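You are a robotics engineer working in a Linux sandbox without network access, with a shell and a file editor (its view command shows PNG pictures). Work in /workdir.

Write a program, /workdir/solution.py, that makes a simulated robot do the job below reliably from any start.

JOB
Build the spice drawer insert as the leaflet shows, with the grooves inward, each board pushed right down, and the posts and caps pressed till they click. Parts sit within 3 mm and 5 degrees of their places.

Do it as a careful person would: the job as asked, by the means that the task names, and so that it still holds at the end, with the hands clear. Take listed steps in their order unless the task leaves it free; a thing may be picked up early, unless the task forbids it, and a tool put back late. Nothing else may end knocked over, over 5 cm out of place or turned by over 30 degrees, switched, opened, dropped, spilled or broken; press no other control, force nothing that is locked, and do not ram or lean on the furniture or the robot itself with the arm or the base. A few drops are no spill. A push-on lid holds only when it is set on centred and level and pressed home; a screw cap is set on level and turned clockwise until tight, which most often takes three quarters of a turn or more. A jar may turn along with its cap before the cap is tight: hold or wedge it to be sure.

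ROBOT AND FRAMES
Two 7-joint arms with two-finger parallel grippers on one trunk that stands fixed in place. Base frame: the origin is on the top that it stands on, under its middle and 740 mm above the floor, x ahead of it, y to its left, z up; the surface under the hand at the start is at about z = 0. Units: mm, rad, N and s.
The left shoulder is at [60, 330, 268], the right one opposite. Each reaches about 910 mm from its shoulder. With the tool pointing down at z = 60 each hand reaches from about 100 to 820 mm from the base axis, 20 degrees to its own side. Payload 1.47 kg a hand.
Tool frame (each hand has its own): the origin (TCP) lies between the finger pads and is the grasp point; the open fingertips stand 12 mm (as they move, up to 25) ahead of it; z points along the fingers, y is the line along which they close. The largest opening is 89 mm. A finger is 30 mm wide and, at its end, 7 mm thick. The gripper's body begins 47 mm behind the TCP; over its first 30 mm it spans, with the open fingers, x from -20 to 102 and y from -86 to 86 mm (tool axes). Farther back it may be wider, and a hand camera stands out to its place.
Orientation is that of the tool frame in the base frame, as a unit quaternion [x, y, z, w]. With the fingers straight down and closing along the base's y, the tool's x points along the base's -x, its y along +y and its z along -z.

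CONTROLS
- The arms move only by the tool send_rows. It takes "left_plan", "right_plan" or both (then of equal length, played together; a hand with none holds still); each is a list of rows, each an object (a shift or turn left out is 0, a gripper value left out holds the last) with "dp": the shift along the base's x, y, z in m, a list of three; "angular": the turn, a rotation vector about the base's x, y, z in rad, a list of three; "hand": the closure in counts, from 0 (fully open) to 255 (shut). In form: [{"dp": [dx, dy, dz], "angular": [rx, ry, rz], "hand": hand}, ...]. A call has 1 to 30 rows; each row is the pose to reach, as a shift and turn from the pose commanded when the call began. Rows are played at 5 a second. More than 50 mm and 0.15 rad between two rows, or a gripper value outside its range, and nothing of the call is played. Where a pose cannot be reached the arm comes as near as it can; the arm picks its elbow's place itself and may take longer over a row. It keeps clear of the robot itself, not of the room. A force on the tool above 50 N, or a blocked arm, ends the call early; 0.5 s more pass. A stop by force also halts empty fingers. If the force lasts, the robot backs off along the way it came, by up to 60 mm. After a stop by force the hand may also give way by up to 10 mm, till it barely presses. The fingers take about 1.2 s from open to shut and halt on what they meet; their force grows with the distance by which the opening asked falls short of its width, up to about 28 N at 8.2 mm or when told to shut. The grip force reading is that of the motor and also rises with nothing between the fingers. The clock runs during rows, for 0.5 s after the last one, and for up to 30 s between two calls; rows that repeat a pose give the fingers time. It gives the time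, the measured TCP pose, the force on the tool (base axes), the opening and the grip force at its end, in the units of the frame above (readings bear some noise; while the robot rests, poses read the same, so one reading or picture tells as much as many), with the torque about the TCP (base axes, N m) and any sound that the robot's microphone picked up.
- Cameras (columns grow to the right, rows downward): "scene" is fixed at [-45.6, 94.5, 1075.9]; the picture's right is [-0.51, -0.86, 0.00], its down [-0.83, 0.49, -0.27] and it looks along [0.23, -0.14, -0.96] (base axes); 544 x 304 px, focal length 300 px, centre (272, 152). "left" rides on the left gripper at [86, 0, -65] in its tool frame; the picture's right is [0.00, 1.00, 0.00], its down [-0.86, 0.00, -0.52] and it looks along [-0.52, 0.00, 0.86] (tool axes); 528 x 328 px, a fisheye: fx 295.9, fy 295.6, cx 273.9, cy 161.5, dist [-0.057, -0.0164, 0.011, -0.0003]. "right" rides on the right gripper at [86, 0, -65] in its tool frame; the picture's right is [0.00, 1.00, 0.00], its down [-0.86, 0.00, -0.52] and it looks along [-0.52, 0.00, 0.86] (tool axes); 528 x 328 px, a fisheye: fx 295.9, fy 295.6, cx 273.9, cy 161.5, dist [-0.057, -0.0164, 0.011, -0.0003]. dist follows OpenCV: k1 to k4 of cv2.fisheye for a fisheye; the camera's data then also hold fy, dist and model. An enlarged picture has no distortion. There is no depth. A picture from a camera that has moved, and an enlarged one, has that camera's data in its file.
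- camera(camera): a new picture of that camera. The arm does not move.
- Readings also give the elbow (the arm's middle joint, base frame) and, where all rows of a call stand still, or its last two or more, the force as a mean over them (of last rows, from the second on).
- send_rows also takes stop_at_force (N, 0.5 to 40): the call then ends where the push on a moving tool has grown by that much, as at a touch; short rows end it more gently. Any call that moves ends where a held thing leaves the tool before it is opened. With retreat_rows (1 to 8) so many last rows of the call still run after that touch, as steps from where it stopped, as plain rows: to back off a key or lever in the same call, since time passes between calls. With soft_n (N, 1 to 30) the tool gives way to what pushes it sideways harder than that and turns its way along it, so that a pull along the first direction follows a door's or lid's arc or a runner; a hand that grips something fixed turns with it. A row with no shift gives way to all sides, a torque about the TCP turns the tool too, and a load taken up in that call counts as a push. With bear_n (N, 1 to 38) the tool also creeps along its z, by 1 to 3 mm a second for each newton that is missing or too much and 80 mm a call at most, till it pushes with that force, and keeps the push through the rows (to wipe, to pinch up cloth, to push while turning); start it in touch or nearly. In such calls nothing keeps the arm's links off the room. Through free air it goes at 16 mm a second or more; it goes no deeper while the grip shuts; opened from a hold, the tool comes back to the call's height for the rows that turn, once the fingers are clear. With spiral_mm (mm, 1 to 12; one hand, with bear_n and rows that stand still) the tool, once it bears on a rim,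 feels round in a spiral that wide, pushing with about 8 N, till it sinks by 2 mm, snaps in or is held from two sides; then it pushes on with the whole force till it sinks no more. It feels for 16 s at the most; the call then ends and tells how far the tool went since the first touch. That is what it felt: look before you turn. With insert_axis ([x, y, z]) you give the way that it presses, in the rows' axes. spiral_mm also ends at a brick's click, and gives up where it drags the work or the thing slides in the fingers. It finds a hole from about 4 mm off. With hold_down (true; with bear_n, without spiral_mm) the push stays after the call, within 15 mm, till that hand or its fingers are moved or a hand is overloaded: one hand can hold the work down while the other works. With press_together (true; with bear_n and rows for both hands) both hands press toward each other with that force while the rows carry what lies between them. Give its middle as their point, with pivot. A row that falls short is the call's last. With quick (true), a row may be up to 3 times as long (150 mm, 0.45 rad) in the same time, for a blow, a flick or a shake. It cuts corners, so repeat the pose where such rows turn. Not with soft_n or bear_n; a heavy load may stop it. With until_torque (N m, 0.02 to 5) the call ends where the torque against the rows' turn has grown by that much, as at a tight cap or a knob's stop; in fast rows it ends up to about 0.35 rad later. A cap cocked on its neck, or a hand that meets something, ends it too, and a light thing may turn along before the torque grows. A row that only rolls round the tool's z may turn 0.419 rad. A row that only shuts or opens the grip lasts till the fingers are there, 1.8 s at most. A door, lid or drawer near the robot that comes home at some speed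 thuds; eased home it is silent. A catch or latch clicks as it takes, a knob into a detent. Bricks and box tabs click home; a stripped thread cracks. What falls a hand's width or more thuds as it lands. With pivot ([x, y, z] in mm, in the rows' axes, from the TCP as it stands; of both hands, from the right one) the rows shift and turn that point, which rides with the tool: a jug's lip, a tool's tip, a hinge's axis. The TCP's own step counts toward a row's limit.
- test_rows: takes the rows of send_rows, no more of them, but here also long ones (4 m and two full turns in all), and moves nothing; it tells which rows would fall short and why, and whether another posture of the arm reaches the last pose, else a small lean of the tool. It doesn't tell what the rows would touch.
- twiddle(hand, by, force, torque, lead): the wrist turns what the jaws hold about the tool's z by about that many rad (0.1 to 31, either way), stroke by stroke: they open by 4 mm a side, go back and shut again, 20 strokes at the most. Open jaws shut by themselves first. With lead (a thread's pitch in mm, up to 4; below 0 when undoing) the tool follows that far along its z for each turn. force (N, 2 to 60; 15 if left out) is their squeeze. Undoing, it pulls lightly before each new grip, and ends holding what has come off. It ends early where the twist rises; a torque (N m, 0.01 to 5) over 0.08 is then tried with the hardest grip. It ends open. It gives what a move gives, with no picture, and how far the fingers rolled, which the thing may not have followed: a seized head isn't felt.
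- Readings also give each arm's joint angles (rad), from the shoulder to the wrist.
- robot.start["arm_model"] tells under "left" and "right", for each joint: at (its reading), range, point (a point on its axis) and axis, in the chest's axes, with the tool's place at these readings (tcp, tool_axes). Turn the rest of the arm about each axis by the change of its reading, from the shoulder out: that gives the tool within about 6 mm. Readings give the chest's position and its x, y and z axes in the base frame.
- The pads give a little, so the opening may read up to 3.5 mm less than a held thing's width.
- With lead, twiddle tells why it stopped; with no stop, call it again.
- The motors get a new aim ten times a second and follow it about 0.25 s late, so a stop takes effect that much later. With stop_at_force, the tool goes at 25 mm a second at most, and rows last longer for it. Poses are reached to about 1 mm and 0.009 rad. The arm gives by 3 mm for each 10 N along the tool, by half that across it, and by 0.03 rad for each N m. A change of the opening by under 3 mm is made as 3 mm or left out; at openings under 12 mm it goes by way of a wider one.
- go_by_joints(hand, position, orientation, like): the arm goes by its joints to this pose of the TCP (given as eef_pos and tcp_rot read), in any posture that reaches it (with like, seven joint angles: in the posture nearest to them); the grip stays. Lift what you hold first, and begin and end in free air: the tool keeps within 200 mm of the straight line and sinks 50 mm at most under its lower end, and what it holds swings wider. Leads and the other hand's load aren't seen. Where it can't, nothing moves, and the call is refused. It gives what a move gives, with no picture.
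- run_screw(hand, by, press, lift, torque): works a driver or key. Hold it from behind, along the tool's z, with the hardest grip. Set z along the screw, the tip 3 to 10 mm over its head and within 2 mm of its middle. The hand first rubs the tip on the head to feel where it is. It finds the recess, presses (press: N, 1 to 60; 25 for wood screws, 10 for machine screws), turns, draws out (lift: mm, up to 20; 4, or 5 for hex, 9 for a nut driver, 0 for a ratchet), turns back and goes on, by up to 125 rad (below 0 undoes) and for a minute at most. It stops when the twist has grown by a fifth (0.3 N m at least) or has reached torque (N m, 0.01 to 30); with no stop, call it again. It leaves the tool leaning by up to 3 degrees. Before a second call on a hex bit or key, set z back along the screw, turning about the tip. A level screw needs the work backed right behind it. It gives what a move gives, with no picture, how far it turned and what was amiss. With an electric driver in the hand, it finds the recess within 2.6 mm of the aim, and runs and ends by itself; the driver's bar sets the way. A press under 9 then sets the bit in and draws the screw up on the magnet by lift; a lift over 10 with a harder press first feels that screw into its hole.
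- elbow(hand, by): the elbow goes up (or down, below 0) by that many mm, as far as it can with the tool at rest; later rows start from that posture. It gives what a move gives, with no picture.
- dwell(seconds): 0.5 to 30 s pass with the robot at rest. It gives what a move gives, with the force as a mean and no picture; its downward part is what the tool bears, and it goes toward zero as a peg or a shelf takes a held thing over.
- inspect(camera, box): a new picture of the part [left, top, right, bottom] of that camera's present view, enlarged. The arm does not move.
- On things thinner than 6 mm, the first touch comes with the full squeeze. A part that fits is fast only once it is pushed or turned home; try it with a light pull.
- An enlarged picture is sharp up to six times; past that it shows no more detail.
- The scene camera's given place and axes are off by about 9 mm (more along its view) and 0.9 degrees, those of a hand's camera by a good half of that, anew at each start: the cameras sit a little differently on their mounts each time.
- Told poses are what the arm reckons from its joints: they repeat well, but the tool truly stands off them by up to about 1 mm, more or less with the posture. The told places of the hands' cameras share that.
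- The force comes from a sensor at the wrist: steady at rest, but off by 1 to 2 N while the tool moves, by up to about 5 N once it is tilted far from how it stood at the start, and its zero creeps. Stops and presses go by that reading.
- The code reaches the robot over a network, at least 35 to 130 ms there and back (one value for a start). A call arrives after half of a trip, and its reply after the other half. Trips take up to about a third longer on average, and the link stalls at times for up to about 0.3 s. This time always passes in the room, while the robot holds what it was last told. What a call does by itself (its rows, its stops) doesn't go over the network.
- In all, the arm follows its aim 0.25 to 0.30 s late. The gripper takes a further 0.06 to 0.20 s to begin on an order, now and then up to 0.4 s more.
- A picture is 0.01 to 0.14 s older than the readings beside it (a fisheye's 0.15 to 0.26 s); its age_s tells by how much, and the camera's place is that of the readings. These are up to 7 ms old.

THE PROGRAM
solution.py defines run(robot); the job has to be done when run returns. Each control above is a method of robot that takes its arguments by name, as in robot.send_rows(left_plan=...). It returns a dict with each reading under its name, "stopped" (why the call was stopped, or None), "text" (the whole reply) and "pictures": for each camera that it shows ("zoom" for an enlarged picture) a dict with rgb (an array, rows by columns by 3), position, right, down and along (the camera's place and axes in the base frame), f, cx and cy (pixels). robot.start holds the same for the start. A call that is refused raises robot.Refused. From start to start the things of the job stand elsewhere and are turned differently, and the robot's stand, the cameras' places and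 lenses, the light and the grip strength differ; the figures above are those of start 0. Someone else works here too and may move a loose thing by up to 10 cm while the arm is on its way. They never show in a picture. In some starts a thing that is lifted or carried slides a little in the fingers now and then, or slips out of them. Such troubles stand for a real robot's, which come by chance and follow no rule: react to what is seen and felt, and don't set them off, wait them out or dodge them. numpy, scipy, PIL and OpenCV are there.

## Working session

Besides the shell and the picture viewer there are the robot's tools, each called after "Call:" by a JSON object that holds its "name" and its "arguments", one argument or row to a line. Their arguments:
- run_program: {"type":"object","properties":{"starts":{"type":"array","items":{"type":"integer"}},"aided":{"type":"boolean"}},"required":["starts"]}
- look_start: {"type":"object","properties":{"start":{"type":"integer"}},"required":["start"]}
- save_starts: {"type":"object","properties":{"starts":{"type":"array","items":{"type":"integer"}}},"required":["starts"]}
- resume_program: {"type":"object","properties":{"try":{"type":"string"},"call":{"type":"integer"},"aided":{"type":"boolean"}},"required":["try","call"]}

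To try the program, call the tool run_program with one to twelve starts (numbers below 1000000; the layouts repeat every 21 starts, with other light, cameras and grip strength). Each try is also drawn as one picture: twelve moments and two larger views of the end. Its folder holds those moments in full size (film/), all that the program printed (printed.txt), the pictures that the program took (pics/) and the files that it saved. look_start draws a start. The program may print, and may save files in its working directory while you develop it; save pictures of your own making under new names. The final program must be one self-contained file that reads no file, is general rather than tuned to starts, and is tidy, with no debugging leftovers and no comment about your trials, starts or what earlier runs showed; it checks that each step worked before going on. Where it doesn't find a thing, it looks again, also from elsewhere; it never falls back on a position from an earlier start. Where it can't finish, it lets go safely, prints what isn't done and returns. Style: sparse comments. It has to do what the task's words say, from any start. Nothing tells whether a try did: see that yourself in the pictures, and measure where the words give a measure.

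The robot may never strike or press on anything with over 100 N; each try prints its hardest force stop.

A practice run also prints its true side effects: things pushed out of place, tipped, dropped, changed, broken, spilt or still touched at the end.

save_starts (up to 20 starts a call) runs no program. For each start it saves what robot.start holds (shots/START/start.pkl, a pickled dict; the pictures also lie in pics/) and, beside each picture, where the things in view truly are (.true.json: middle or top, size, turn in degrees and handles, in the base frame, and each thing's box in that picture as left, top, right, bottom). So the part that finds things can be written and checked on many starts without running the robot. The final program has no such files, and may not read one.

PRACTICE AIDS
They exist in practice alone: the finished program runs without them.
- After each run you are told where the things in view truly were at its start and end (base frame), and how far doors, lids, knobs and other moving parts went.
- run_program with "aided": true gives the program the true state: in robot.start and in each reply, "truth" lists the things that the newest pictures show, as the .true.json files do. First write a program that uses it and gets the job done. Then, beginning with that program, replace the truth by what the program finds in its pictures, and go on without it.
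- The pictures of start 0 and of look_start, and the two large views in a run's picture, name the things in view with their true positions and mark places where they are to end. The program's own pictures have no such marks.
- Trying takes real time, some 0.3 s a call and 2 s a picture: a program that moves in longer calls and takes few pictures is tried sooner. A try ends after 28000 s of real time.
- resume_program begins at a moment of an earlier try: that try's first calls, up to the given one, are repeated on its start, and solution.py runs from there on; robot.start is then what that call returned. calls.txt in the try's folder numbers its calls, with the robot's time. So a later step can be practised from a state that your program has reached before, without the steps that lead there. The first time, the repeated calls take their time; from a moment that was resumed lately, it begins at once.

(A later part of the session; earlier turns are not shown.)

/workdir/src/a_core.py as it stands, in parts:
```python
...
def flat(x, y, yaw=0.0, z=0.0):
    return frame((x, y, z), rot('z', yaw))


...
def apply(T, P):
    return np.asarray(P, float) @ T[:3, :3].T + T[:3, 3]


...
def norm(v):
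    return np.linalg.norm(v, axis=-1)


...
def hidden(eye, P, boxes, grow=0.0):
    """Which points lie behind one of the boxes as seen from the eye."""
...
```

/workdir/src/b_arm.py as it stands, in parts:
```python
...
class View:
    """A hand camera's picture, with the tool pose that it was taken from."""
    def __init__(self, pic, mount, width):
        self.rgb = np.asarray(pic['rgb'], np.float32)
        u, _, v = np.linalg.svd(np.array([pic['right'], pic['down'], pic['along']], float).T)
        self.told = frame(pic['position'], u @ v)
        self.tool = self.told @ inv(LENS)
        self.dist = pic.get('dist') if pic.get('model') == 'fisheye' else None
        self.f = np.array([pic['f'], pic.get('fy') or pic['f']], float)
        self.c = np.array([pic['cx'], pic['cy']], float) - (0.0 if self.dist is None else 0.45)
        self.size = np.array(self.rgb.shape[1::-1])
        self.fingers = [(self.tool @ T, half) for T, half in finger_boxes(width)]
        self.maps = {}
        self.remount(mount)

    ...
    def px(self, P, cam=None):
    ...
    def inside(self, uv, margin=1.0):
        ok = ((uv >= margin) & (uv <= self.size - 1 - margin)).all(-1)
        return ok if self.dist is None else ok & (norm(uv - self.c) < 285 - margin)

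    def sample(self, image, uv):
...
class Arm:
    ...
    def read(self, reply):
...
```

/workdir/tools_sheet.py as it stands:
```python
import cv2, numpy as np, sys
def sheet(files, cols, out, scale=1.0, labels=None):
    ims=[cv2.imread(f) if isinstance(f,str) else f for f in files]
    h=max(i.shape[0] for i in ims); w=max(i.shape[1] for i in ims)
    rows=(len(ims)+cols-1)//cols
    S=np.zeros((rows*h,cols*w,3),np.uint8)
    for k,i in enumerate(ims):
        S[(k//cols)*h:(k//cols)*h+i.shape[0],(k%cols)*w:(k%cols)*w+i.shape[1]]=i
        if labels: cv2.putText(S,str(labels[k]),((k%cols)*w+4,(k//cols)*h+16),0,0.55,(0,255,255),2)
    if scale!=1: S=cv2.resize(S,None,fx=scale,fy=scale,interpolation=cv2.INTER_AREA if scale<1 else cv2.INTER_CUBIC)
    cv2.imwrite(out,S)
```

Call:
{"name": "run_program", "arguments": {
  "starts": [10,11,12,13,14,15,16,17,18,19],
  "aided": true
}}

```text
start 10: the program ran to its end; ended at 48 s after 38 calls; force stops 0; side effects: none; picture: runs/013_start10/film.png
truly, at the start (base frame, mm): insert base middle [282.0, -166.0, 6.0], turned -93.0 degrees; long side middle [310.0, 55.0, 28.0], turned 0.0 degrees; short side middle [275.0, -380.0, 28.0], turned 0.0 degrees; long divider middle [310.0, 125.0, 25.0], turned 0.0 degrees; long side middle [310.0, 20.0, 28.0], turned 0.0 degrees; short side middle [275.0, -415.0, 28.0], turned -180.0 degrees; long divider middle [310.0, 90.0, 25.0], turned 0.0 degrees; short divider middle [275.0, -450.0, 25.0], turned 0.0 degrees; short divider middle [275.0, -485.0, 25.0], turned 0.0 degrees; short divider middle [275.0, -520.0, 25.0], turned 0.0 degrees; corner post middle [124.0, 203.0, 11.0], turned -170.0 degrees; post cap middle [66.0, -607.0, 8.0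], turned 87.0 degrees; corner post middle [260.0, 190.0, 39.0], turned -90.0 degrees; post cap middle [266.0, -575.0, 8.0], turned 89.0 degrees; corner post middle [321.0, 245.0, 11.0], turned 180.0 degrees; post cap middle [425.0, -461.0, 8.0], turned -80.0 degrees
truly, at the end (base frame, mm): insert base middle [282.0, -166.0, 6.0], turned -93.0 degrees; long side middle [310.0, 55.0, 28.0], turned 0.0 degrees; short side middle [275.0, -380.0, 28.0], turned 0.0 degrees; long divider middle [310.0, 125.0, 25.0], turned 0.0 degrees; long side middle [310.0, 20.0, 28.0], turned 0.0 degrees; short side middle [275.0, -415.0, 28.0], turned -180.0 degrees; long divider middle [310.0, 90.0, 25.0], turned 0.0 degrees; short divider middle [275.0, -450.0, 25.0], turned 0.0 degrees; short divider middle [275.0, -485.0, 25.0], turned 0.0 degrees; short divider middle [275.0, -520.0, 25.0], turned 0.0 degrees; corner post middle [124.0, 203.0, 11.0], turned -170.0 degrees; post cap middle [66.0, -607.0, 8.0], turned 87.0 degrees; corner post middle [260.0, 190.0, 39.0], turned -90.0 degrees; post cap middle [266.0, -575.0, 8.0], turned 89.0 degrees; corner post middle [321.0, 245.0, 11.0], turned 180.0 degrees; post cap middle [425.0, -461.0, 8.0], turned -80.0 degrees
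real 43 s, cpu 0 s

start 11: the program ran to its end; ended at 48 s after 38 calls; force stops 0; side effects: none; picture: runs/013_start11/film.png
truly, at the start (base frame, mm): insert base middle [330.0, -167.0, 6.0], turned -90.0 degrees; long side middle [310.0, 55.0, 28.0], turned 0.0 degrees; short side middle [275.0, -380.0, 28.0], turned 0.0 degrees; long divider middle [310.0, 125.0, 25.0], turned 0.0 degrees; long side middle [310.0, 20.0, 28.0], turned 0.0 degrees; short side middle [275.0, -415.0, 28.0], turned -180.0 degrees; long divider middle [310.0, 90.0, 25.0], turned 0.0 degrees; short divider middle [275.0, -450.0, 25.0], turned 0.0 degrees; short divider middle [275.0, -485.0, 25.0], turned 0.0 degrees; short divider middle [275.0, -520.0, 25.0], turned 0.0 degrees; corner post middle [182.0, 328.0, 11.0], turned 103.0 degrees; post cap middle [-6.0, -559.0, 8.0], turned -139.0 degrees; corner post middle [260.0, 190.0, 39.0], turned -90.0 degrees; post cap middle [153.0, -578.0, 8.0], turned 47.0 degrees; corner post middle [347.0, 292.0, 11.0], turned 158.0 degrees; post cap middle [327.0, -600.0, 8.0], turned -4.0 degrees
truly, at the end (base frame, mm): insert base middle [330.0, -167.0, 6.0], turned -90.0 degrees; long side middle [310.0, 55.0, 28.0], turned 0.0 degrees; short side middle [275.0, -380.0, 28.0], turned 0.0 degrees; long divider middle [310.0, 125.0, 25.0], turned 0.0 degrees; long side middle [310.0, 20.0, 28.0], turned 0.0 degrees; short side middle [275.0, -415.0, 28.0], turned -180.0 degrees; long divider middle [310.0, 90.0, 25.0], turned 0.0 degrees; short divider middle [275.0, -450.0, 25.0], turned 0.0 degrees; short divider middle [275.0, -485.0, 25.0], turned 0.0 degrees; short divider middle [275.0,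 -520.0, 25.0], turned 0.0 degrees; corner post middle [182.0, 328.0, 11.0], turned 103.0 degrees; post cap middle [-6.0, -559.0, 8.0], turned -139.0 degrees; corner post middle [260.0, 190.0, 39.0], turned -90.0 degrees; post cap middle [153.0, -578.0, 8.0], turned 47.0 degrees; corner post middle [347.0, 292.0, 11.0], turned 158.0 degrees; post cap middle [327.0, -600.0, 8.0], turned -4.0 degrees
real 41 s, cpu 0 s

start 12: the program ran to its end; ended at 47 s after 37 calls; force stops 0; side effects: none; picture: runs/013_start12/film.png
truly, at the start (base frame, mm): insert base middle [292.0, -177.0, 6.0], turned -104.0 degrees; long side middle [360.0, 55.0, 28.0], turned 0.0 degrees; short side middle [325.0, -380.0, 28.0], turned 0.0 degrees; long divider middle [360.0, 125.0, 25.0], turned 0.0 degrees; long side middle [360.0, 20.0, 28.0], turned 0.0 degrees; short side middle [325.0, -415.0, 28.0], turned -180.0 degrees; long divider middle [360.0, 90.0, 25.0], turned 0.0 degrees; short divider middle [325.0, -450.0, 25.0], turned 0.0 degrees; short divider middle [325.0, -485.0, 25.0], turned 0.0 degrees; short divider middle [325.0, -520.0, 25.0], turned 0.0 degrees; corner post middle [175.0, 250.0, 11.0], turned 27.0 degrees; post cap middle [253.0, -636.0, 8.0], turned -73.0 degrees; corner post middle [310.0, 190.0, 39.0], turned -90.0 degrees; post cap middle [413.0, -680.0, 8.0], turned 82.0 degrees; corner post middle [299.0, 291.0, 11.0], turned -71.0 degrees; post cap middle [515.0, -584.0, 8.0], turned 178.0 degrees
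truly, at the end (base frame, mm): insert base middle [292.0, -177.0, 6.0], turned -104.0 degrees; long side middle [360.0, 55.0, 28.0], turned 0.0 degrees; short side middle [325.0, -380.0, 28.0], turned 0.0 degrees; long divider middle [360.0, 125.0, 25.0], turned 0.0 degrees; long side middle [360.0, 20.0, 28.0], turned 0.0 degrees; short side middle [325.0, -415.0, 28.0], turned -180.0 degrees; long divider middle [360.0, 90.0, 25.0], turned 0.0 degrees; short divider middle [325.0, -450.0, 25.0], turned 0.0 degrees; short divider middle [325.0, -485.0, 25.0], turned 0.0 degrees; short divider middle [325.0, -520.0, 25.0], turned 0.0 degrees; corner post middle [175.0, 250.0, 11.0], turned 27.0 degrees; post cap middle [253.0, -636.0, 8.0], turned -73.0 degrees; corner post middle [310.0, 190.0, 39.0], turned -90.0 degrees; post cap middle [413.0, -680.0, 8.0], turned 82.0 degrees; corner post middle [299.0, 291.0, 11.0], turned -71.0 degrees; post cap middle [515.0, -584.0, 8.0], turned 178.0 degrees
real 43 s, cpu 0 s

start 13: the program ran to its end; ended at 44 s after 38 calls; force stops 0; side effects: none; picture: runs/013_start13/film.png
truly, at the start (base frame, mm): insert base middle [311.0, -182.0, 6.0], turned -91.0 degrees; long side middle [310.0, 55.0, 28.0], turned 0.0 degrees; short side middle [275.0, -380.0, 28.0], turned 0.0 degrees; long divider middle [310.0, 125.0, 25.0], turned 0.0 degrees; long side middle [310.0, 20.0, 28.0], turned 0.0 degrees; short side middle [275.0, -415.0, 28.0], turned -180.0 degrees; long divider middle [310.0, 90.0, 25.0], turned 0.0 degrees; short divider middle [275.0, -450.0, 25.0], turned 0.0 degrees; short divider middle [275.0, -485.0, 25.0], turned 0.0 degrees; short divider middle [275.0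, -520.0, 25.0], turned 0.0 degrees; corner post middle [55.0, 190.0, 11.0], turned 9.0 degrees; post cap middle [109.0, -570.0, 8.0], turned 132.0 degrees; corner post middle [260.0, 190.0, 39.0], turned -90.0 degrees; post cap middle [181.0, -594.0, 8.0], turned -95.0 degrees; corner post middle [270.0, 303.0, 11.0], turned -177.0 degrees; post cap middle [457.0, -594.0, 8.0], turned -77.0 degrees
truly, at the end (base frame, mm): insert base middle [311.0, -182.0, 6.0], turned -91.0 degrees; long side middle [310.0, 55.0, 28.0], turned 0.0 degrees; short side middle [275.0, -380.0, 28.0], turned 0.0 degrees; long divider middle [310.0, 125.0, 25.0], turned 0.0 degrees; long side middle [310.0, 20.0, 28.0], turned 0.0 degrees; short side middle [275.0, -415.0, 28.0], turned -180.0 degrees; long divider middle [310.0, 90.0, 25.0], turned 0.0 degrees; short divider middle [275.0, -450.0, 25.0], turned 0.0 degrees; short divider middle [275.0, -485.0, 25.0], turned 0.0 degrees; short divider middle [275.0, -520.0, 25.0], turned 0.0 degrees; corner post middle [55.0, 190.0, 11.0], turned 9.0 degrees; post cap middle [109.0, -570.0, 8.0], turned 132.0 degrees; corner post middle [260.0, 190.0, 39.0], turned -90.0 degrees; post cap middle [181.0, -594.0, 8.0], turned -95.0 degrees; corner post middle [270.0, 303.0, 11.0], turned -177.0 degrees; post cap middle [457.0, -594.0, 8.0], turned -77.0 degrees
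real 41 s, cpu 0 s

start 14: the program ran to its end; ended at 48 s after 38 calls; force stops 0; side effects: none; picture: runs/013_start14/film.png
truly, at the start (base frame, mm): insert base middle [318.0, -188.0, 6.0], turned -78.0 degrees; long side middle [310.0, 55.0, 28.0], turned 0.0 degrees; short side middle [275.0, -380.0, 28.0], turned 0.0 degrees; long divider middle [310.0, 125.0, 25.0], turned 0.0 degrees; long side middle [310.0, 20.0, 28.0], turned 0.0 degrees; short side middle [275.0, -415.0, 28.0], turned -180.0 degrees; long divider middle [310.0, 90.0, 25.0], turned 0.0 degrees; short divider middle [275.0, -450.0, 25.0], turned 0.0 degrees; short divider middle [275.0, -485.0, 25.0], turned 0.0 degrees; short divider middle [275.0, -520.0, 25.0], turned 0.0 degrees; corner post middle [123.0, 170.0, 11.0], turned 125.0 degrees; corner post middle [399.0, 305.0, 11.0], turned -4.0 degrees; post cap middle [274.0, -637.0, 8.0], turned -139.0 degrees; corner post middle [524.0, 139.0, 11.0], turned 86.0 degrees; post cap middle [339.0, -582.0, 8.0], turned -96.0 degrees; corner post middle [493.0, 263.0, 11.0], turned -1.0 degrees
truly, at the end (base frame, mm): insert base middle [318.0, -188.0, 6.0], turned -78.0 degrees; long side middle [310.0, 55.0, 28.0], turned 0.0 degrees; short side middle [275.0, -380.0, 28.0], turned 0.0 degrees; long divider middle [310.0, 125.0, 25.0], turned 0.0 degrees; long side middle [310.0, 20.0, 28.0], turned 0.0 degrees; short side middle [275.0, -415.0, 28.0], turned -180.0 degrees; long divider middle [310.0, 90.0, 25.0], turned 0.0 degrees; short divider middle [275.0, -450.0, 25.0], turned 0.0 degrees; short divider middle [275.0, -485.0, 25.0], turned 0.0 degrees; short divider middle [275.0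, -520.0, 25.0], turned 0.0 degrees; corner post middle [123.0, 170.0, 11.0], turned 125.0 degrees; post cap middle [103.0, -598.0, 8.0], turned 40.0 degrees; corner post middle [399.0, 305.0, 11.0], turned -4.0 degrees; post cap middle [274.0, -637.0, 8.0], turned -139.0 degrees; corner post middle [524.0, 139.0, 11.0], turned 86.0 degrees; post cap middle [339.0, -582.0, 8.0], turned -96.0 degrees
real 44 s, cpu 0 s

start 15: the program ran to its end; ended at 51 s after 38 calls; force stops 0; side effects: none; picture: runs/013_start15/film.png
truly, at the start (base frame, mm): insert base middle [244.0, -191.0, 6.0], turned -94.0 degrees; long side middle [310.0, 55.0, 28.0], turned 0.0 degrees; short side middle [275.0, -380.0, 28.0], turned 0.0 degrees; long divider middle [310.0, 125.0, 25.0], turned 0.0 degrees; long side middle [310.0, 20.0, 28.0], turned 0.0 degrees; short side middle [275.0, -415.0, 28.0], turned -180.0 degrees; long divider middle [310.0, 90.0, 25.0], turned 0.0 degrees; short divider middle [275.0, -450.0, 25.0], turned 0.0 degrees; short divider middle [275.0, -485.0, 25.0], turned 0.0 degrees; short divider middle [275.0, -520.0, 25.0], turned 0.0 degrees; corner post middle [119.0, 126.0, 11.0], turned 31.0 degrees; post cap middle [139.0, -464.0, 8.0], turned 74.0 degrees; post cap middle [222.0, -695.0, 8.0], turned 154.0 degrees; corner post middle [305.0, 270.0, 11.0], turned 155.0 degrees; post cap middle [301.0, -651.0, 8.0], turned 103.0 degrees; corner post middle [380.0, 190.0, 39.0], turned -90.0 degrees
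truly, at the end (base frame, mm): insert base middle [244.0, -191.0, 6.0], turned -94.0 degrees; long side middle [310.0, 55.0, 28.0], turned 0.0 degrees; short side middle [275.0, -380.0, 28.0], turned 0.0 degrees; long divider middle [310.0, 125.0, 25.0], turned 0.0 degrees; long side middle [310.0, 20.0, 28.0], turned 0.0 degrees; short side middle [275.0, -415.0, 28.0], turned -180.0 degrees; long divider middle [310.0, 90.0, 25.0], turned 0.0 degrees; short divider middle [275.0, -450.0, 25.0], turned 0.0 degrees; short divider middle [275.0, -485.0, 25.0], turned 0.0 degrees; short divider middle [275.0, -520.0, 25.0], turned 0.0 degrees; corner post middle [119.0, 126.0, 11.0], turned 31.0 degrees; post cap middle [139.0, -464.0, 8.0], turned 74.0 degrees; corner post middle [78.0, 230.0, 11.0], turned -48.0 degrees; post cap middle [222.0, -695.0, 8.0], turned 154.0 degrees; corner post middle [305.0, 270.0, 11.0], turned 155.0 degrees; post cap middle [301.0, -651.0, 8.0], turned 103.0 degrees
real 46 s, cpu 0 s

start 16: the program ran to its end; ended at 47 s after 38 calls; force stops 0; side effects: none; picture: runs/013_start16/film.png
truly, at the start (base frame, mm): insert base middle [292.0, -201.0, 6.0], turned -4.0 degrees; long side middle [310.0, 55.0, 28.0], turned 0.0 degrees; short side middle [275.0, -380.0, 28.0], turned 0.0 degrees; long divider middle [310.0, 125.0, 25.0], turned 0.0 degrees; long side middle [310.0, 20.0, 28.0], turned 0.0 degrees; short side middle [275.0, -415.0, 28.0], turned -180.0 degrees; long divider middle [310.0, 90.0, 25.0], turned 0.0 degrees; short divider middle [275.0, -450.0, 25.0], turned 0.0 degrees; short divider middle [275.0, -485.0, 25.0], turned 0.0 degrees; short divider middle [275.0, -520.0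, 25.0], turned 0.0 degrees; corner post middle [67.0, 184.0, 11.0], turned -57.0 degrees; post cap middle [117.0, -628.0, 8.0], turned -162.0 degrees; corner post middle [345.0, 335.0, 11.0], turned -111.0 degrees; post cap middle [205.0, -592.0, 8.0], turned -76.0 degrees; corner post middle [395.0, 243.0, 11.0], turned 160.0 degrees; post cap middle [193.0, -641.0, 8.0], turned 64.0 degrees
truly, at the end (base frame, mm): insert base middle [292.0, -201.0, 6.0], turned -4.0 degrees; long side middle [310.0, 55.0, 28.0], turned 0.0 degrees; short side middle [275.0, -380.0, 28.0], turned 0.0 degrees; long divider middle [310.0, 125.0, 25.0], turned 0.0 degrees; long side middle [310.0, 20.0, 28.0], turned 0.0 degrees; short side middle [275.0, -415.0, 28.0], turned -180.0 degrees; long divider middle [310.0, 90.0, 25.0], turned 0.0 degrees; short divider middle [275.0, -450.0, 25.0], turned 0.0 degrees; short divider middle [275.0, -485.0, 25.0], turned 0.0 degrees; short divider middle [275.0, -520.0, 25.0], turned 0.0 degrees; corner post middle [67.0, 184.0, 11.0], turned -57.0 degrees; post cap middle [117.0, -628.0, 8.0], turned -162.0 degrees; corner post middle [345.0, 335.0, 11.0], turned -111.0 degrees; post cap middle [205.0, -592.0, 8.0], turned -76.0 degrees; corner post middle [395.0, 243.0, 11.0], turned 160.0 degrees; post cap middle [193.0, -641.0, 8.0], turned 64.0 degrees
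real 44 s, cpu 0 s

start 17: the program ran to its end; ended at 45 s after 38 calls; force stops 0; side effects: none; picture: runs/013_start17/film.png
truly, at the start (base frame, mm): insert base middle [292.0, -188.0, 6.0], turned -85.0 degrees; long side middle [310.0, 55.0, 28.0], turned 0.0 degrees; short side middle [275.0, -380.0, 28.0], turned 0.0 degrees; long divider middle [310.0, 125.0, 25.0], turned 0.0 degrees; long side middle [310.0, 20.0, 28.0], turned 0.0 degrees; short side middle [275.0, -415.0, 28.0], turned -180.0 degrees; long divider middle [310.0, 90.0, 25.0], turned 0.0 degrees; short divider middle [275.0, -450.0, 25.0], turned 0.0 degrees; short divider middle [275.0, -485.0, 25.0], turned 0.0 degrees; short divider middle [275.0, -520.0, 25.0], turned 0.0 degrees; corner post middle [58.0, 165.0, 11.0], turned -157.0 degrees; post cap middle [150.0, -649.0, 8.0], turned 23.0 degrees; corner post middle [232.0, 273.0, 11.0], turned -83.0 degrees; post cap middle [264.0, -633.0, 8.0], turned 107.0 degrees; corner post middle [318.0, 252.0, 11.0], turned -171.0 degrees; post cap middle [250.0, -718.0, 8.0], turned -112.0 degrees
truly, at the end (base frame, mm): insert base middle [292.0, -188.0, 6.0], turned -85.0 degrees; long side middle [310.0, 55.0, 28.0], turned 0.0 degrees; short side middle [275.0, -380.0, 28.0], turned 0.0 degrees; long divider middle [310.0, 125.0, 25.0], turned 0.0 degrees; long side middle [310.0, 20.0, 28.0], turned 0.0 degrees; short side middle [275.0, -415.0, 28.0], turned -180.0 degrees; long divider middle [310.0, 90.0, 25.0], turned 0.0 degrees; short divider middle [275.0, -450.0, 25.0], turned 0.0 degrees; short divider middle [275.0, -485.0, 25.0], turned 0.0 degrees; short divider middle [275.0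, -520.0, 25.0], turned 0.0 degrees; corner post middle [58.0, 165.0, 11.0], turned -157.0 degrees; post cap middle [150.0, -649.0, 8.0], turned 23.0 degrees; corner post middle [232.0, 273.0, 11.0], turned -83.0 degrees; post cap middle [264.0, -633.0, 8.0], turned 107.0 degrees; corner post middle [318.0, 252.0, 11.0], turned -171.0 degrees; post cap middle [250.0, -718.0, 8.0], turned -112.0 degrees
real 43 s, cpu 0 s

start 18: the program ran to its end; ended at 47 s after 37 calls; force stops 0; side effects: none; picture: runs/013_start18/film.png
truly, at the start (base frame, mm): insert base middle [291.0, -187.0, 6.0], turned -102.0 degrees; long side middle [310.0, 55.0, 28.0], turned 0.0 degrees; short side middle [275.0, -380.0, 28.0], turned 0.0 degrees; long divider middle [310.0, 125.0, 25.0], turned 0.0 degrees; long side middle [310.0, 20.0, 28.0], turned 0.0 degrees; short side middle [275.0, -415.0, 28.0], turned -180.0 degrees; long divider middle [310.0, 90.0, 25.0], turned 0.0 degrees; short divider middle [275.0, -450.0, 25.0], turned 0.0 degrees; short divider middle [275.0, -485.0, 25.0], turned 0.0 degrees; short divider middle [275.0, -520.0, 25.0], turned 0.0 degrees; corner post middle [205.0, 267.0, 11.0], turned 148.0 degrees; post cap middle [149.0, -583.0, 8.0], turned 78.0 degrees; corner post middle [320.0, 283.0, 11.0], turned -79.0 degrees; post cap middle [395.0, -662.0, 8.0], turned 0.0 degrees; corner post middle [502.0, 286.0, 11.0], turned -95.0 degrees; post cap middle [288.0, -559.0, 8.0], turned 171.0 degrees
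truly, at the end (base frame, mm): insert base middle [291.0, -187.0, 6.0], turned -102.0 degrees; long side middle [310.0, 55.0, 28.0], turned 0.0 degrees; short side middle [275.0, -380.0, 28.0], turned 0.0 degrees; long divider middle [310.0, 125.0, 25.0], turned 0.0 degrees; long side middle [310.0, 20.0, 28.0], turned 0.0 degrees; short side middle [275.0, -415.0, 28.0], turned -180.0 degrees; long divider middle [310.0, 90.0, 25.0], turned 0.0 degrees; short divider middle [275.0, -450.0, 25.0], turned 0.0 degrees; short divider middle [275.0, -485.0, 25.0], turned 0.0 degrees; short divider middle [275.0, -520.0, 25.0], turned 0.0 degrees; corner post middle [205.0, 267.0, 11.0], turned 148.0 degrees; post cap middle [149.0, -583.0, 8.0], turned 78.0 degrees; corner post middle [320.0, 283.0, 11.0], turned -79.0 degrees; post cap middle [395.0, -662.0, 8.0], turned 0.0 degrees; corner post middle [502.0, 286.0, 11.0], turned -95.0 degrees; post cap middle [288.0, -559.0, 8.0], turned 171.0 degrees
real 44 s, cpu 0 s

start 19: the program ran to its end; ended at 45 s after 38 calls; force stops 0; side effects: none; picture: runs/013_start19/film.png
truly, at the start (base frame, mm): insert base middle [318.0, -178.0, 6.0], turned 164.0 degrees; long side middle [360.0, 55.0, 28.0], turned 0.0 degrees; short side middle [325.0, -380.0, 28.0], turned 0.0 degrees; long divider middle [360.0, 125.0, 25.0], turned 0.0 degrees; long side middle [360.0, 20.0, 28.0], turned 0.0 degrees; short side middle [325.0, -415.0, 28.0], turned -180.0 degrees; long divider middle [360.0, 90.0, 25.0], turned 0.0 degrees; short divider middle [325.0, -450.0, 25.0], turned 0.0 degrees; short divider middle [325.0, -485.0, 25.0], turned 0.0 degrees; short divider middle [325.0,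 -520.0, 25.0], turned 0.0 degrees; corner post middle [122.0, 209.0, 11.0], turned 164.0 degrees; corner post middle [310.0, 190.0, 39.0], turned -90.0 degrees; post cap middle [296.0, -654.0, 8.0], turned 163.0 degrees; corner post middle [285.0, 262.0, 11.0], turned 51.0 degrees; post cap middle [474.0, -644.0, 8.0], turned -134.0 degrees; corner post middle [560.0, 80.0, 11.0], turned -117.0 degrees
truly, at the end (base frame, mm): insert base middle [318.0, -178.0, 6.0], turned 164.0 degrees; long side middle [360.0, 55.0, 28.0], turned 0.0 degrees; short side middle [325.0, -380.0, 28.0], turned 0.0 degrees; long divider middle [360.0, 125.0, 25.0], turned 0.0 degrees; long side middle [360.0, 20.0, 28.0], turned 0.0 degrees; short side middle [325.0, -415.0, 28.0], turned -180.0 degrees; long divider middle [360.0, 90.0, 25.0], turned 0.0 degrees; short divider middle [325.0, -450.0, 25.0], turned 0.0 degrees; short divider middle [325.0, -485.0, 25.0], turned 0.0 degrees; short divider middle [325.0, -520.0, 25.0], turned 0.0 degrees; corner post middle [122.0, 209.0, 11.0], turned 164.0 degrees; post cap middle [190.0, -655.0, 8.0], turned -81.0 degrees; corner post middle [310.0, 190.0, 39.0], turned -90.0 degrees; post cap middle [296.0, -654.0, 8.0], turned 163.0 degrees; corner post middle [285.0, 262.0, 11.0], turned 51.0 degrees; post cap middle [474.0, -644.0, 8.0], turned -134.0 degrees
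real 41 s, cpu 0 s
```

```bash
cd /workdir && cat > exp/data.py <<'E'
import sys,glob,pickle,time,os
sys.path.insert(0,'/workdir')
for _f in sorted(glob.glob('/workdir/src/*.py')): exec(compile(open(_f).read(),_f,'exec'))
from tools_sheet import sheet
np.set_printoptions(precision=2, suppress=True, linewidth=220)
def calls(run):
    f=open(run+'/calls.pkl','rb'); out=[]
    while True:
        try: out.append(pickle.load(f))
        except EOFError: return out
def pic(p): return dict(p,rgb=cv2.imdecode(p['rgb'],1))
def view_of(c,mount=np.zeros(6)):
    n,kw,r=c; cam=kw['camera']; p=r['pictures'].get('zoom') or r['pictures'][cam]
    v=View(pic(p),mount,r[cam+'_grip_width']); v.name=cam; v.truth=r.get('truth'); return v
TAGS='Rcal0 Rcal1 Rcal2 Rcal3 Rcal4 Rlong Rshort Rcap0 Rcap1 Lpost0 Lpost1 Lcal0 Lcal1 Lcal2'.split()
def survey(i):
    cs=calls(f'/workdir/runs/01{2 if i<10 else 3}_start{i}'); out={}; k=-1
    for c in cs:
        if c[0]=='camera': k+=1; out[TAGS[k]]=view_of(c); out[TAGS[k]].zooms=[]
        if c[0]=='inspect': out[TAGS[k]].zooms.append(view_of(c))
    return out
def truth(V,name):
    out={}
    for v in V.values():
        for t in v.truth:
            if t['name']==name: out[tuple(t['centre'])]=t
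    return list(out.values())
def ortho(v,x0,x1,y0,y1,res,z=0,image=None):
    X,Y=np.meshgrid(np.arange(x1,x0,-res),np.arange(y1,y0,-res),indexing='ij')
    P=np.stack([X,Y,0*X+z],-1); uv=v.px(P)
    return v.sample(v.rgb if image is None else image,uv),v.inside(uv)&~hidden(v.eye,P,v.fingers,2),P
def bgr(im): return np.ascontiguousarray(np.clip(im,0,255).astype(np.uint8)[...,::-1])
E
python - <<'E'
exec(open('/workdir/exp/data.py').read())
ims=[]
for i in range(20):
    V=survey(i); best=None
    for t in ['Rcal0','Rcap0','Rcap1','Lpost0','Lpost1','Rlong']:
        v=V[t]; im,ok,P=ortho(v,-130,720,-800,450,3.2)
        d=np.where(ok,norm(P[...,:2]-v.eye[:2]),1e9)
        if best is None: best=d; out=im*ok[...,None]
        else: out=np.where((d<best)[...,None],im,out); best=np.minimum(best,d)
    ims.append(bgr(out))
sheet(ims,4,'tmp/s.png',1,list(range(20)))
E
```

```text
Traceback (most recent call last):
  File "<stdin>", line 4, in <module>
  File "<string>", line 19, in survey
  File "<string>", line 14, in view_of
KeyError: 'right_grip_width'
```

View /workdir/tmp/s.png

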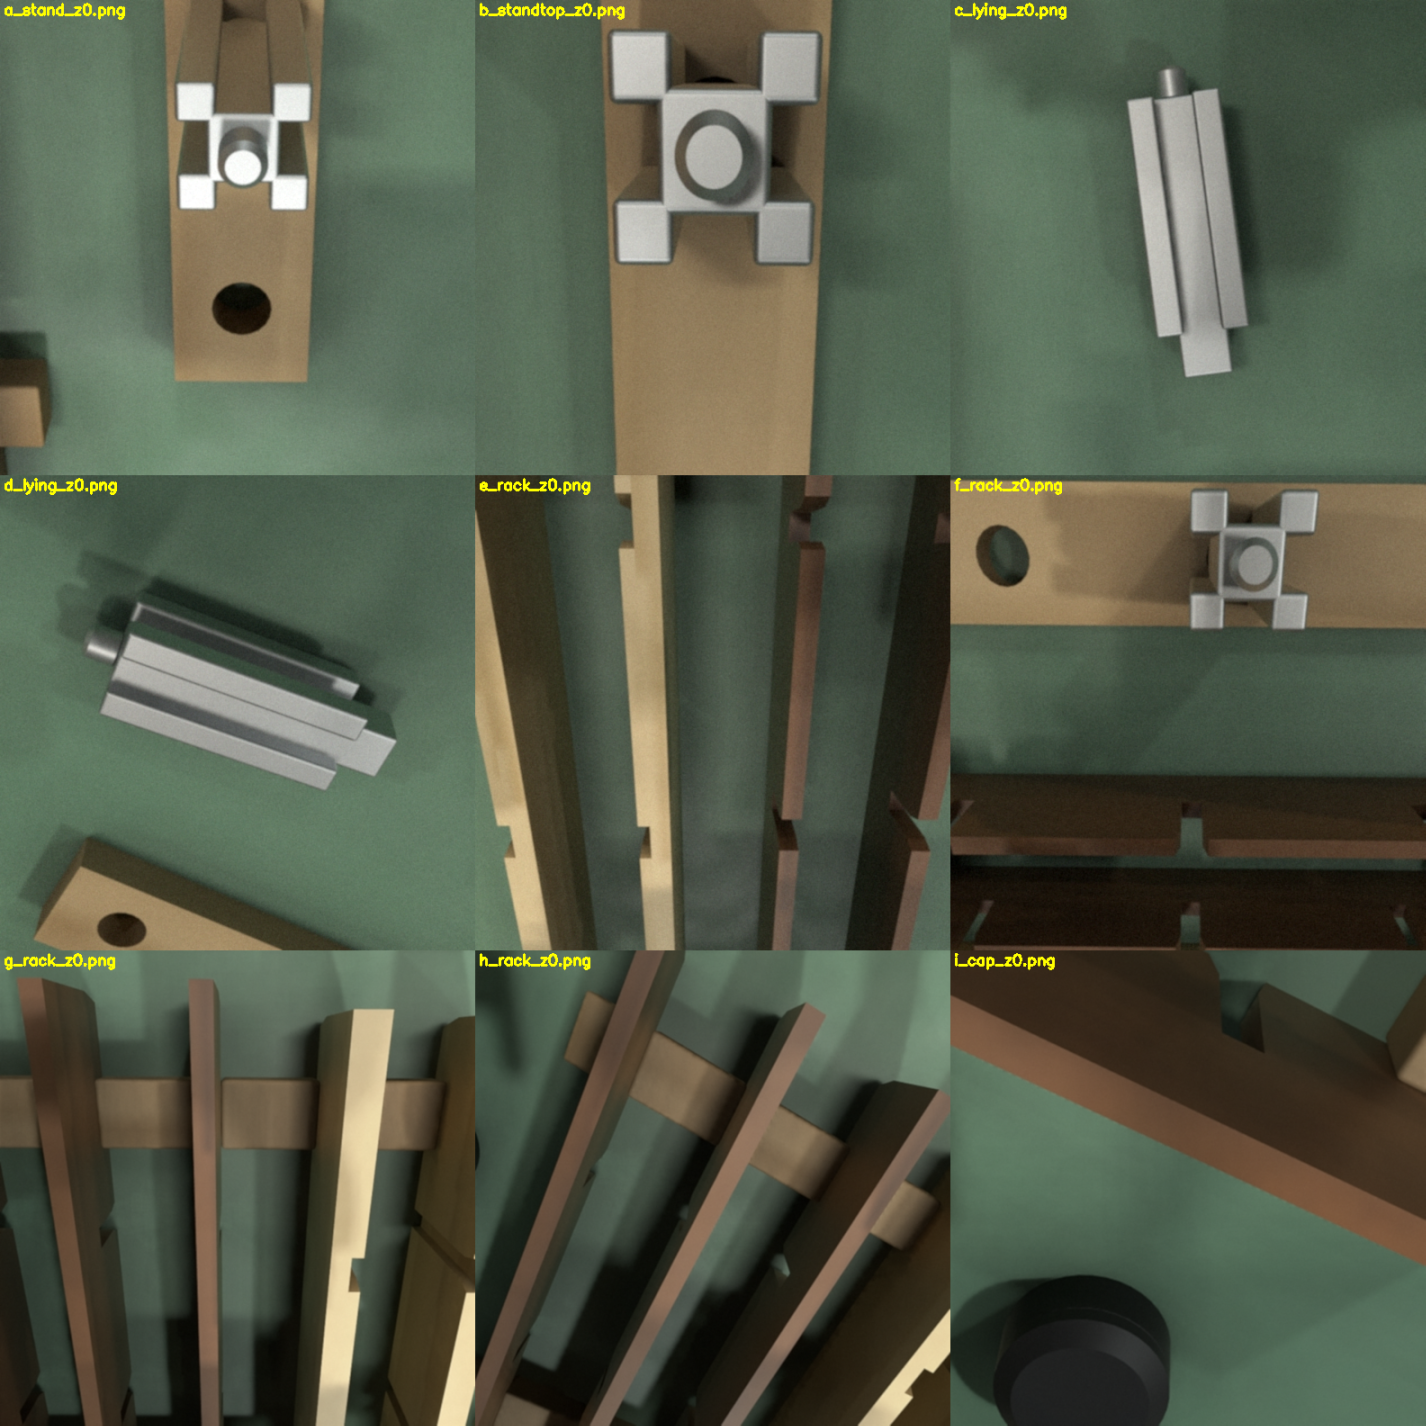

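```bash
cd /workdir && python - <<'E'
s=open('exp/data.py').read()
s=s.replace("""        try: out.append(pickle.load(f))
        except EOFError: return out
""","""        try: c=pickle.load(f)
        except Exception: return out
        if isinstance(c[2],dict):
            if 'left_grip_width' in c[2]: last=c[2]
            else: c[2].update({k:v for k,v in last.items() if k.startswith(('left_','right_'))})
        out.append(c)
""")
open('exp/data.py','w').write(s)
E
cat > tmp/mos.py <<'E'
exec(open('/workdir/exp/data.py').read())
ims=[]
for i in range(20):
    V=survey(i); best=None
    for t in ['Rcal0','Rcap0','Rcap1','Lpost0','Lpost1','Rlong']:
        v=V[t]; im,ok,P=ortho(v,-130,720,-800,450,3.2)
        d=np.where(ok,norm(P[...,:2]-v.eye[:2]),1e9)
        if best is None: best=d; out=im*ok[...,None]
        else: out=np.where((d<best)[...,None],im,out); best=np.minimum(best,d)
    ims.append(bgr(out))
sheet(ims,4,'tmp/s.png',1,list(range(20)))
E
python tmp/mos.py && echo ok
```

```text
ok
```

View /workdir/tmp/s.png

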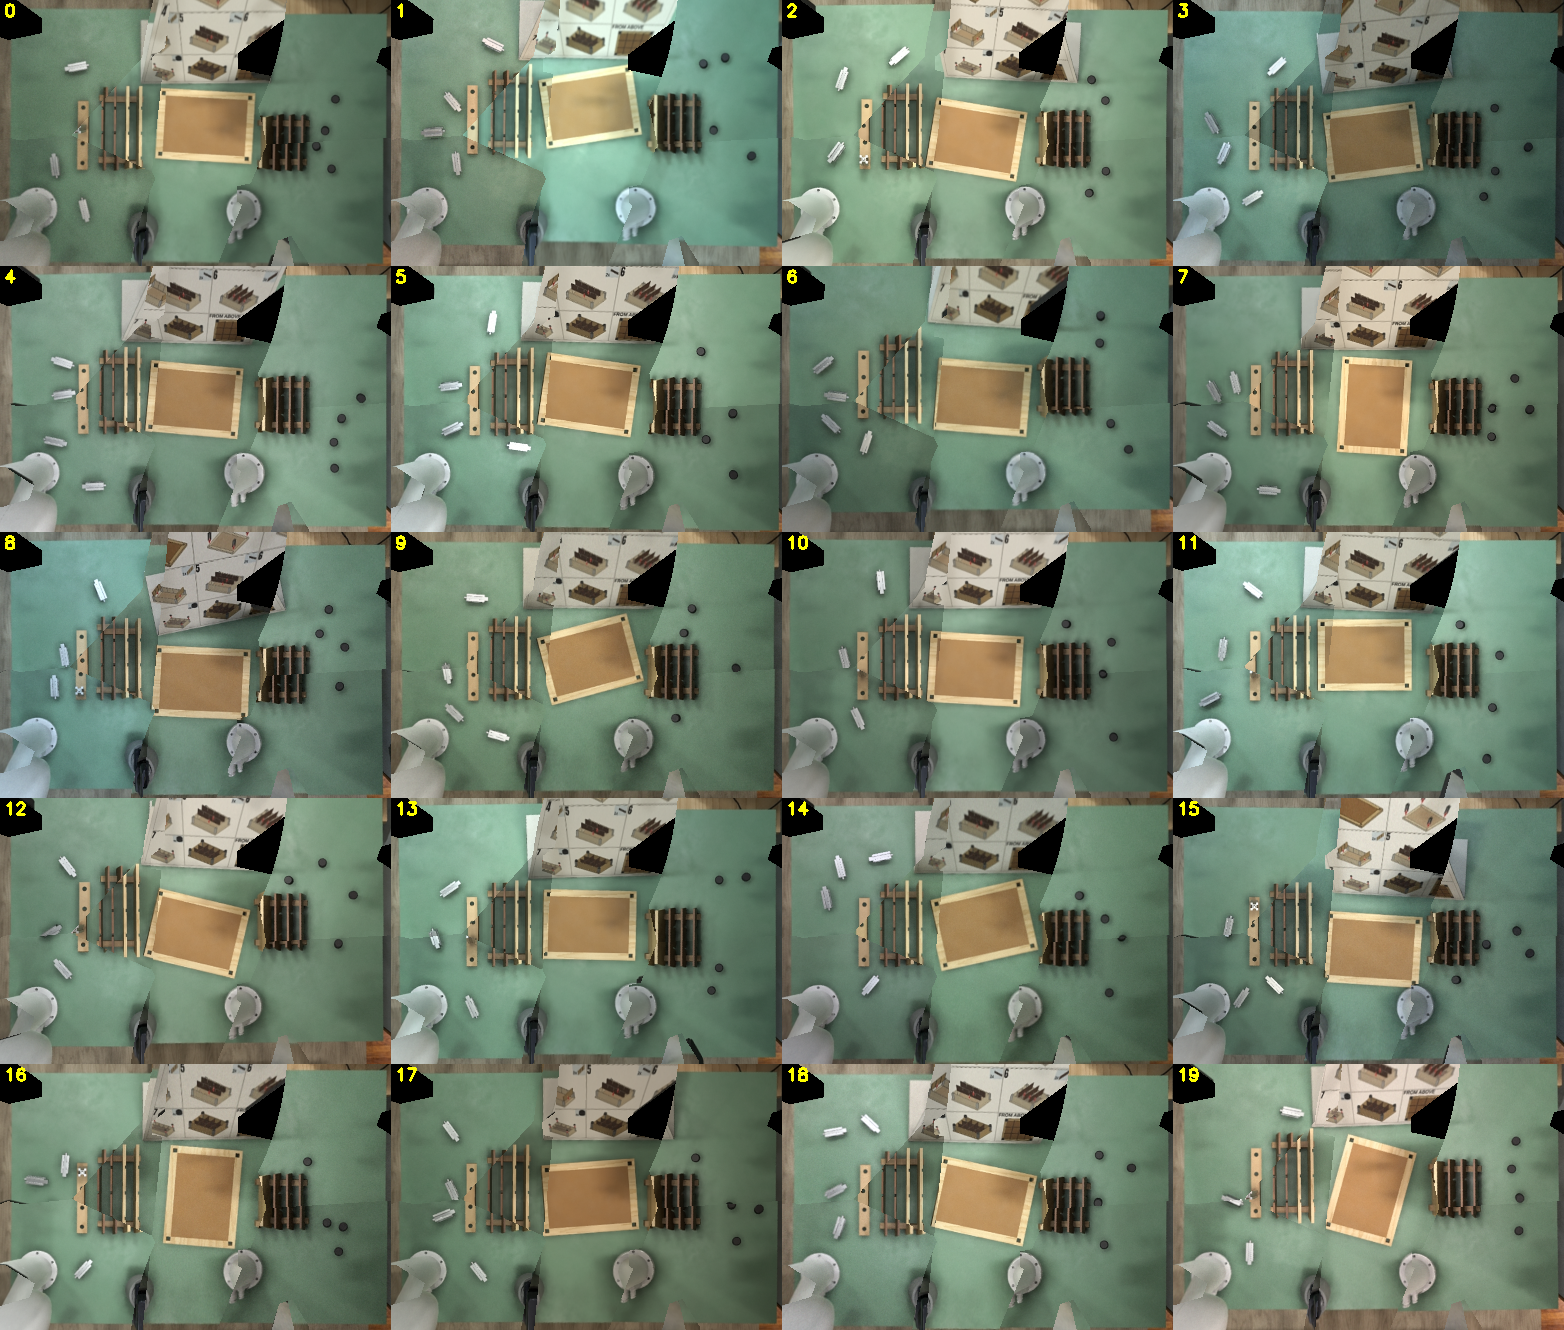

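```bash
cd /workdir && cat > tmp/col.py <<'E'
exec(open('/workdir/exp/data.py').read())
def table(v):
    im,ok,P=ortho(v,-50,650,-750,400,8)
    c=np.log(im[ok]+2); r=c[:,0]-c[:,1]; good=c[:,1]>np.log(45)
    lo=np.percentile(r[good],15); s=good&(np.abs(r-lo)<0.06)
    return np.exp(np.median(c[s],0))
def at(v,P): return np.median(v.sample(v.rgb,v.px(np.array(P,float))),0)
rows={}
for i in range(20):
    V=survey(i); b=truth(V,'insert base')[0]; B=flat(*b['centre'][:2],b['yaw'],12)
    tb={t:table(v) for t,v in V.items()}
    def f(t,c): 
        w=tb[t]; return [np.log((c[0]+2)/(c[1]+2)*w[1]/w[0]),np.log((c[2]+2)/(c[1]+2)*w[1]/w[2]),np.log((c[1]+2)/w[1])]
    rows.setdefault('cork',[]).append(f('Rcal0',at(V['Rcal0'],apply(B,[(x,y,0) for x in(-80,0,80) for y in (-50,0,50)]))))
    rows.setdefault('frame',[]).append(f('Rcal0',at(V['Rcal0'],apply(B,[(x,y,0) for x in(-80,0,80) for y in (-99,99)]))))
    for t in truth(V,'post cap'):
        v=V['Rcap0']
        if v.inside(v.px(t['centre']),60): rows.setdefault('cap',[]).append(f('Rcap0',at(v,np.add(t['centre'],[(x,y,4) for x in(-3,0,3) for y in (-3,0,3)]))))
    for t in truth(V,'corner post'):
        for tag in ('Lpost0','Lpost1'):
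            v=V[tag]
            if v.inside(v.px(t['centre']),60) and t['centre'][2]<20: rows.setdefault('post',[]).append(f(tag,at(v,np.add(t['centre'],[(x,y,8) for x in(-3,0,3) for y in (-3,0,3)]))))
    if i<8: print(i,[ (np.log(w[0]/w[1]).round(2),np.log(w[2]/w[1]).round(2),int(w[1])) for t,w in tb.items() if t in('Rcal0','Rcal2','Rlong','Rshort','Rcap1','Lpost0','Lpost1','Lcal0')].__repr__().replace('np.float32',''))
for k,r in rows.items(): r=np.array(r); print(k,len(r),'\n',np.percentile(r,[0,5,50,95,100],axis=0).T)
E
python tmp/col.py
```

```text
0 [((-0.24), (-0.2), 147), ((-0.25), (-0.2), 122), ((-0.24), (-0.19), 147), ((-0.25), (-0.2), 121), ((-0.24), (-0.19), 117), ((-0.22), (-0.2), 127), ((-0.22), (-0.2), 126), ((-0.24), (-0.23), 108)]
1 [((-0.33), (-0.13), 186), ((-0.37), (-0.15), 160), ((-0.35), (-0.11), 182), ((-0.37), (-0.14), 154), ((-0.35), (-0.14), 162), ((-0.18), (-0.17), 151), ((-0.18), (-0.18), 136), ((-0.22), (-0.21), 135)]
2 [((-0.2), (-0.19), 162), ((-0.23), (-0.21), 153), ((-0.22), (-0.18), 155), ((-0.23), (-0.21), 169), ((-0.21), (-0.2), 148), ((-0.21), (-0.19), 175), ((-0.21), (-0.19), 177), ((-0.25), (-0.23), 153)]
3 [((-0.3), (-0.15), 100), ((-0.32), (-0.16), 97), ((-0.31), (-0.12), 117), ((-0.33), (-0.15), 94), ((-0.32), (-0.15), 96), ((-0.31), (-0.11), 152), ((-0.3), (-0.11), 156), ((-0.34), (-0.14), 128)]
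4 [((-0.24), (-0.18), 130), ((-0.24), (-0.17), 168), ((-0.23), (-0.15), 144), ((-0.24), (-0.17), 133), ((-0.22), (-0.16), 152), ((-0.22), (-0.13), 156), ((-0.22), (-0.14), 148), ((-0.24), (-0.16), 159)]
5 [((-0.23), (-0.2), 143), ((-0.24), (-0.21), 139), ((-0.23), (-0.19), 153), ((-0.24), (-0.2), 134), ((-0.23), (-0.2), 130), ((-0.27), (-0.15), 168), ((-0.26), (-0.15), 166), ((-0.29), (-0.17), 141)]
6 [((-0.27), (-0.18), 139), ((-0.29), (-0.18), 121), ((-0.28), (-0.17), 144), ((-0.29), (-0.17), 120), ((-0.27), (-0.17), 133), ((-0.25), (-0.18), 129), ((-0.23), (-0.18), 108), ((-0.25), (-0.2), 95)]
7 [((-0.2), (-0.22), 149), ((-0.21), (-0.23), 131), ((-0.21), (-0.21), 146), ((-0.21), (-0.22), 121), ((-0.19), (-0.21), 121), ((-0.25), (-0.17), 137), ((-0.23), (-0.17), 133), ((-0.26), (-0.18), 115)]
cork 20 
 [[ 0.45  0.45  0.48  0.5   0.5 ]
 [-0.24 -0.23 -0.22 -0.21 -0.2 ]
 [-0.05 -0.04 -0.02  0.01  0.01]]
frame 20 
 [[ 0.28  0.29  0.34  0.36  0.36]
 [-0.09 -0.09 -0.08 -0.05 -0.03]
 [ 0.32  0.33  0.4   0.44  0.44]]
cap 59 
 [[ 0.16  0.2   0.23  0.26  0.28]
 [ 0.09  0.14  0.17  0.2   0.2 ]
 [-1.23 -1.13 -0.94 -0.73 -0.56]]
post 111 
 [[ 0.15  0.18  0.2   0.25  0.28]
 [ 0.07  0.11  0.16  0.19  0.21]
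 [-1.71 -0.6   0.22  0.51  0.65]]
```

```bash
cd /workdir && cat > tmp/z.py <<'E'
exec(open('/workdir/exp/data.py').read())
ims=[];lb=[]
for i in range(20):
    V=survey(i)
    for t in ('Lpost0','Lpost1'):
        for z in V[t].zooms: ims.append(cv2.resize(bgr(z.rgb),(170,170),interpolation=cv2.INTER_AREA)); lb.append(i)
sheet(ims,10,'tmp/s.png',1,lb); print(len(ims))
E
python tmp/z.py
```

```text
60
```

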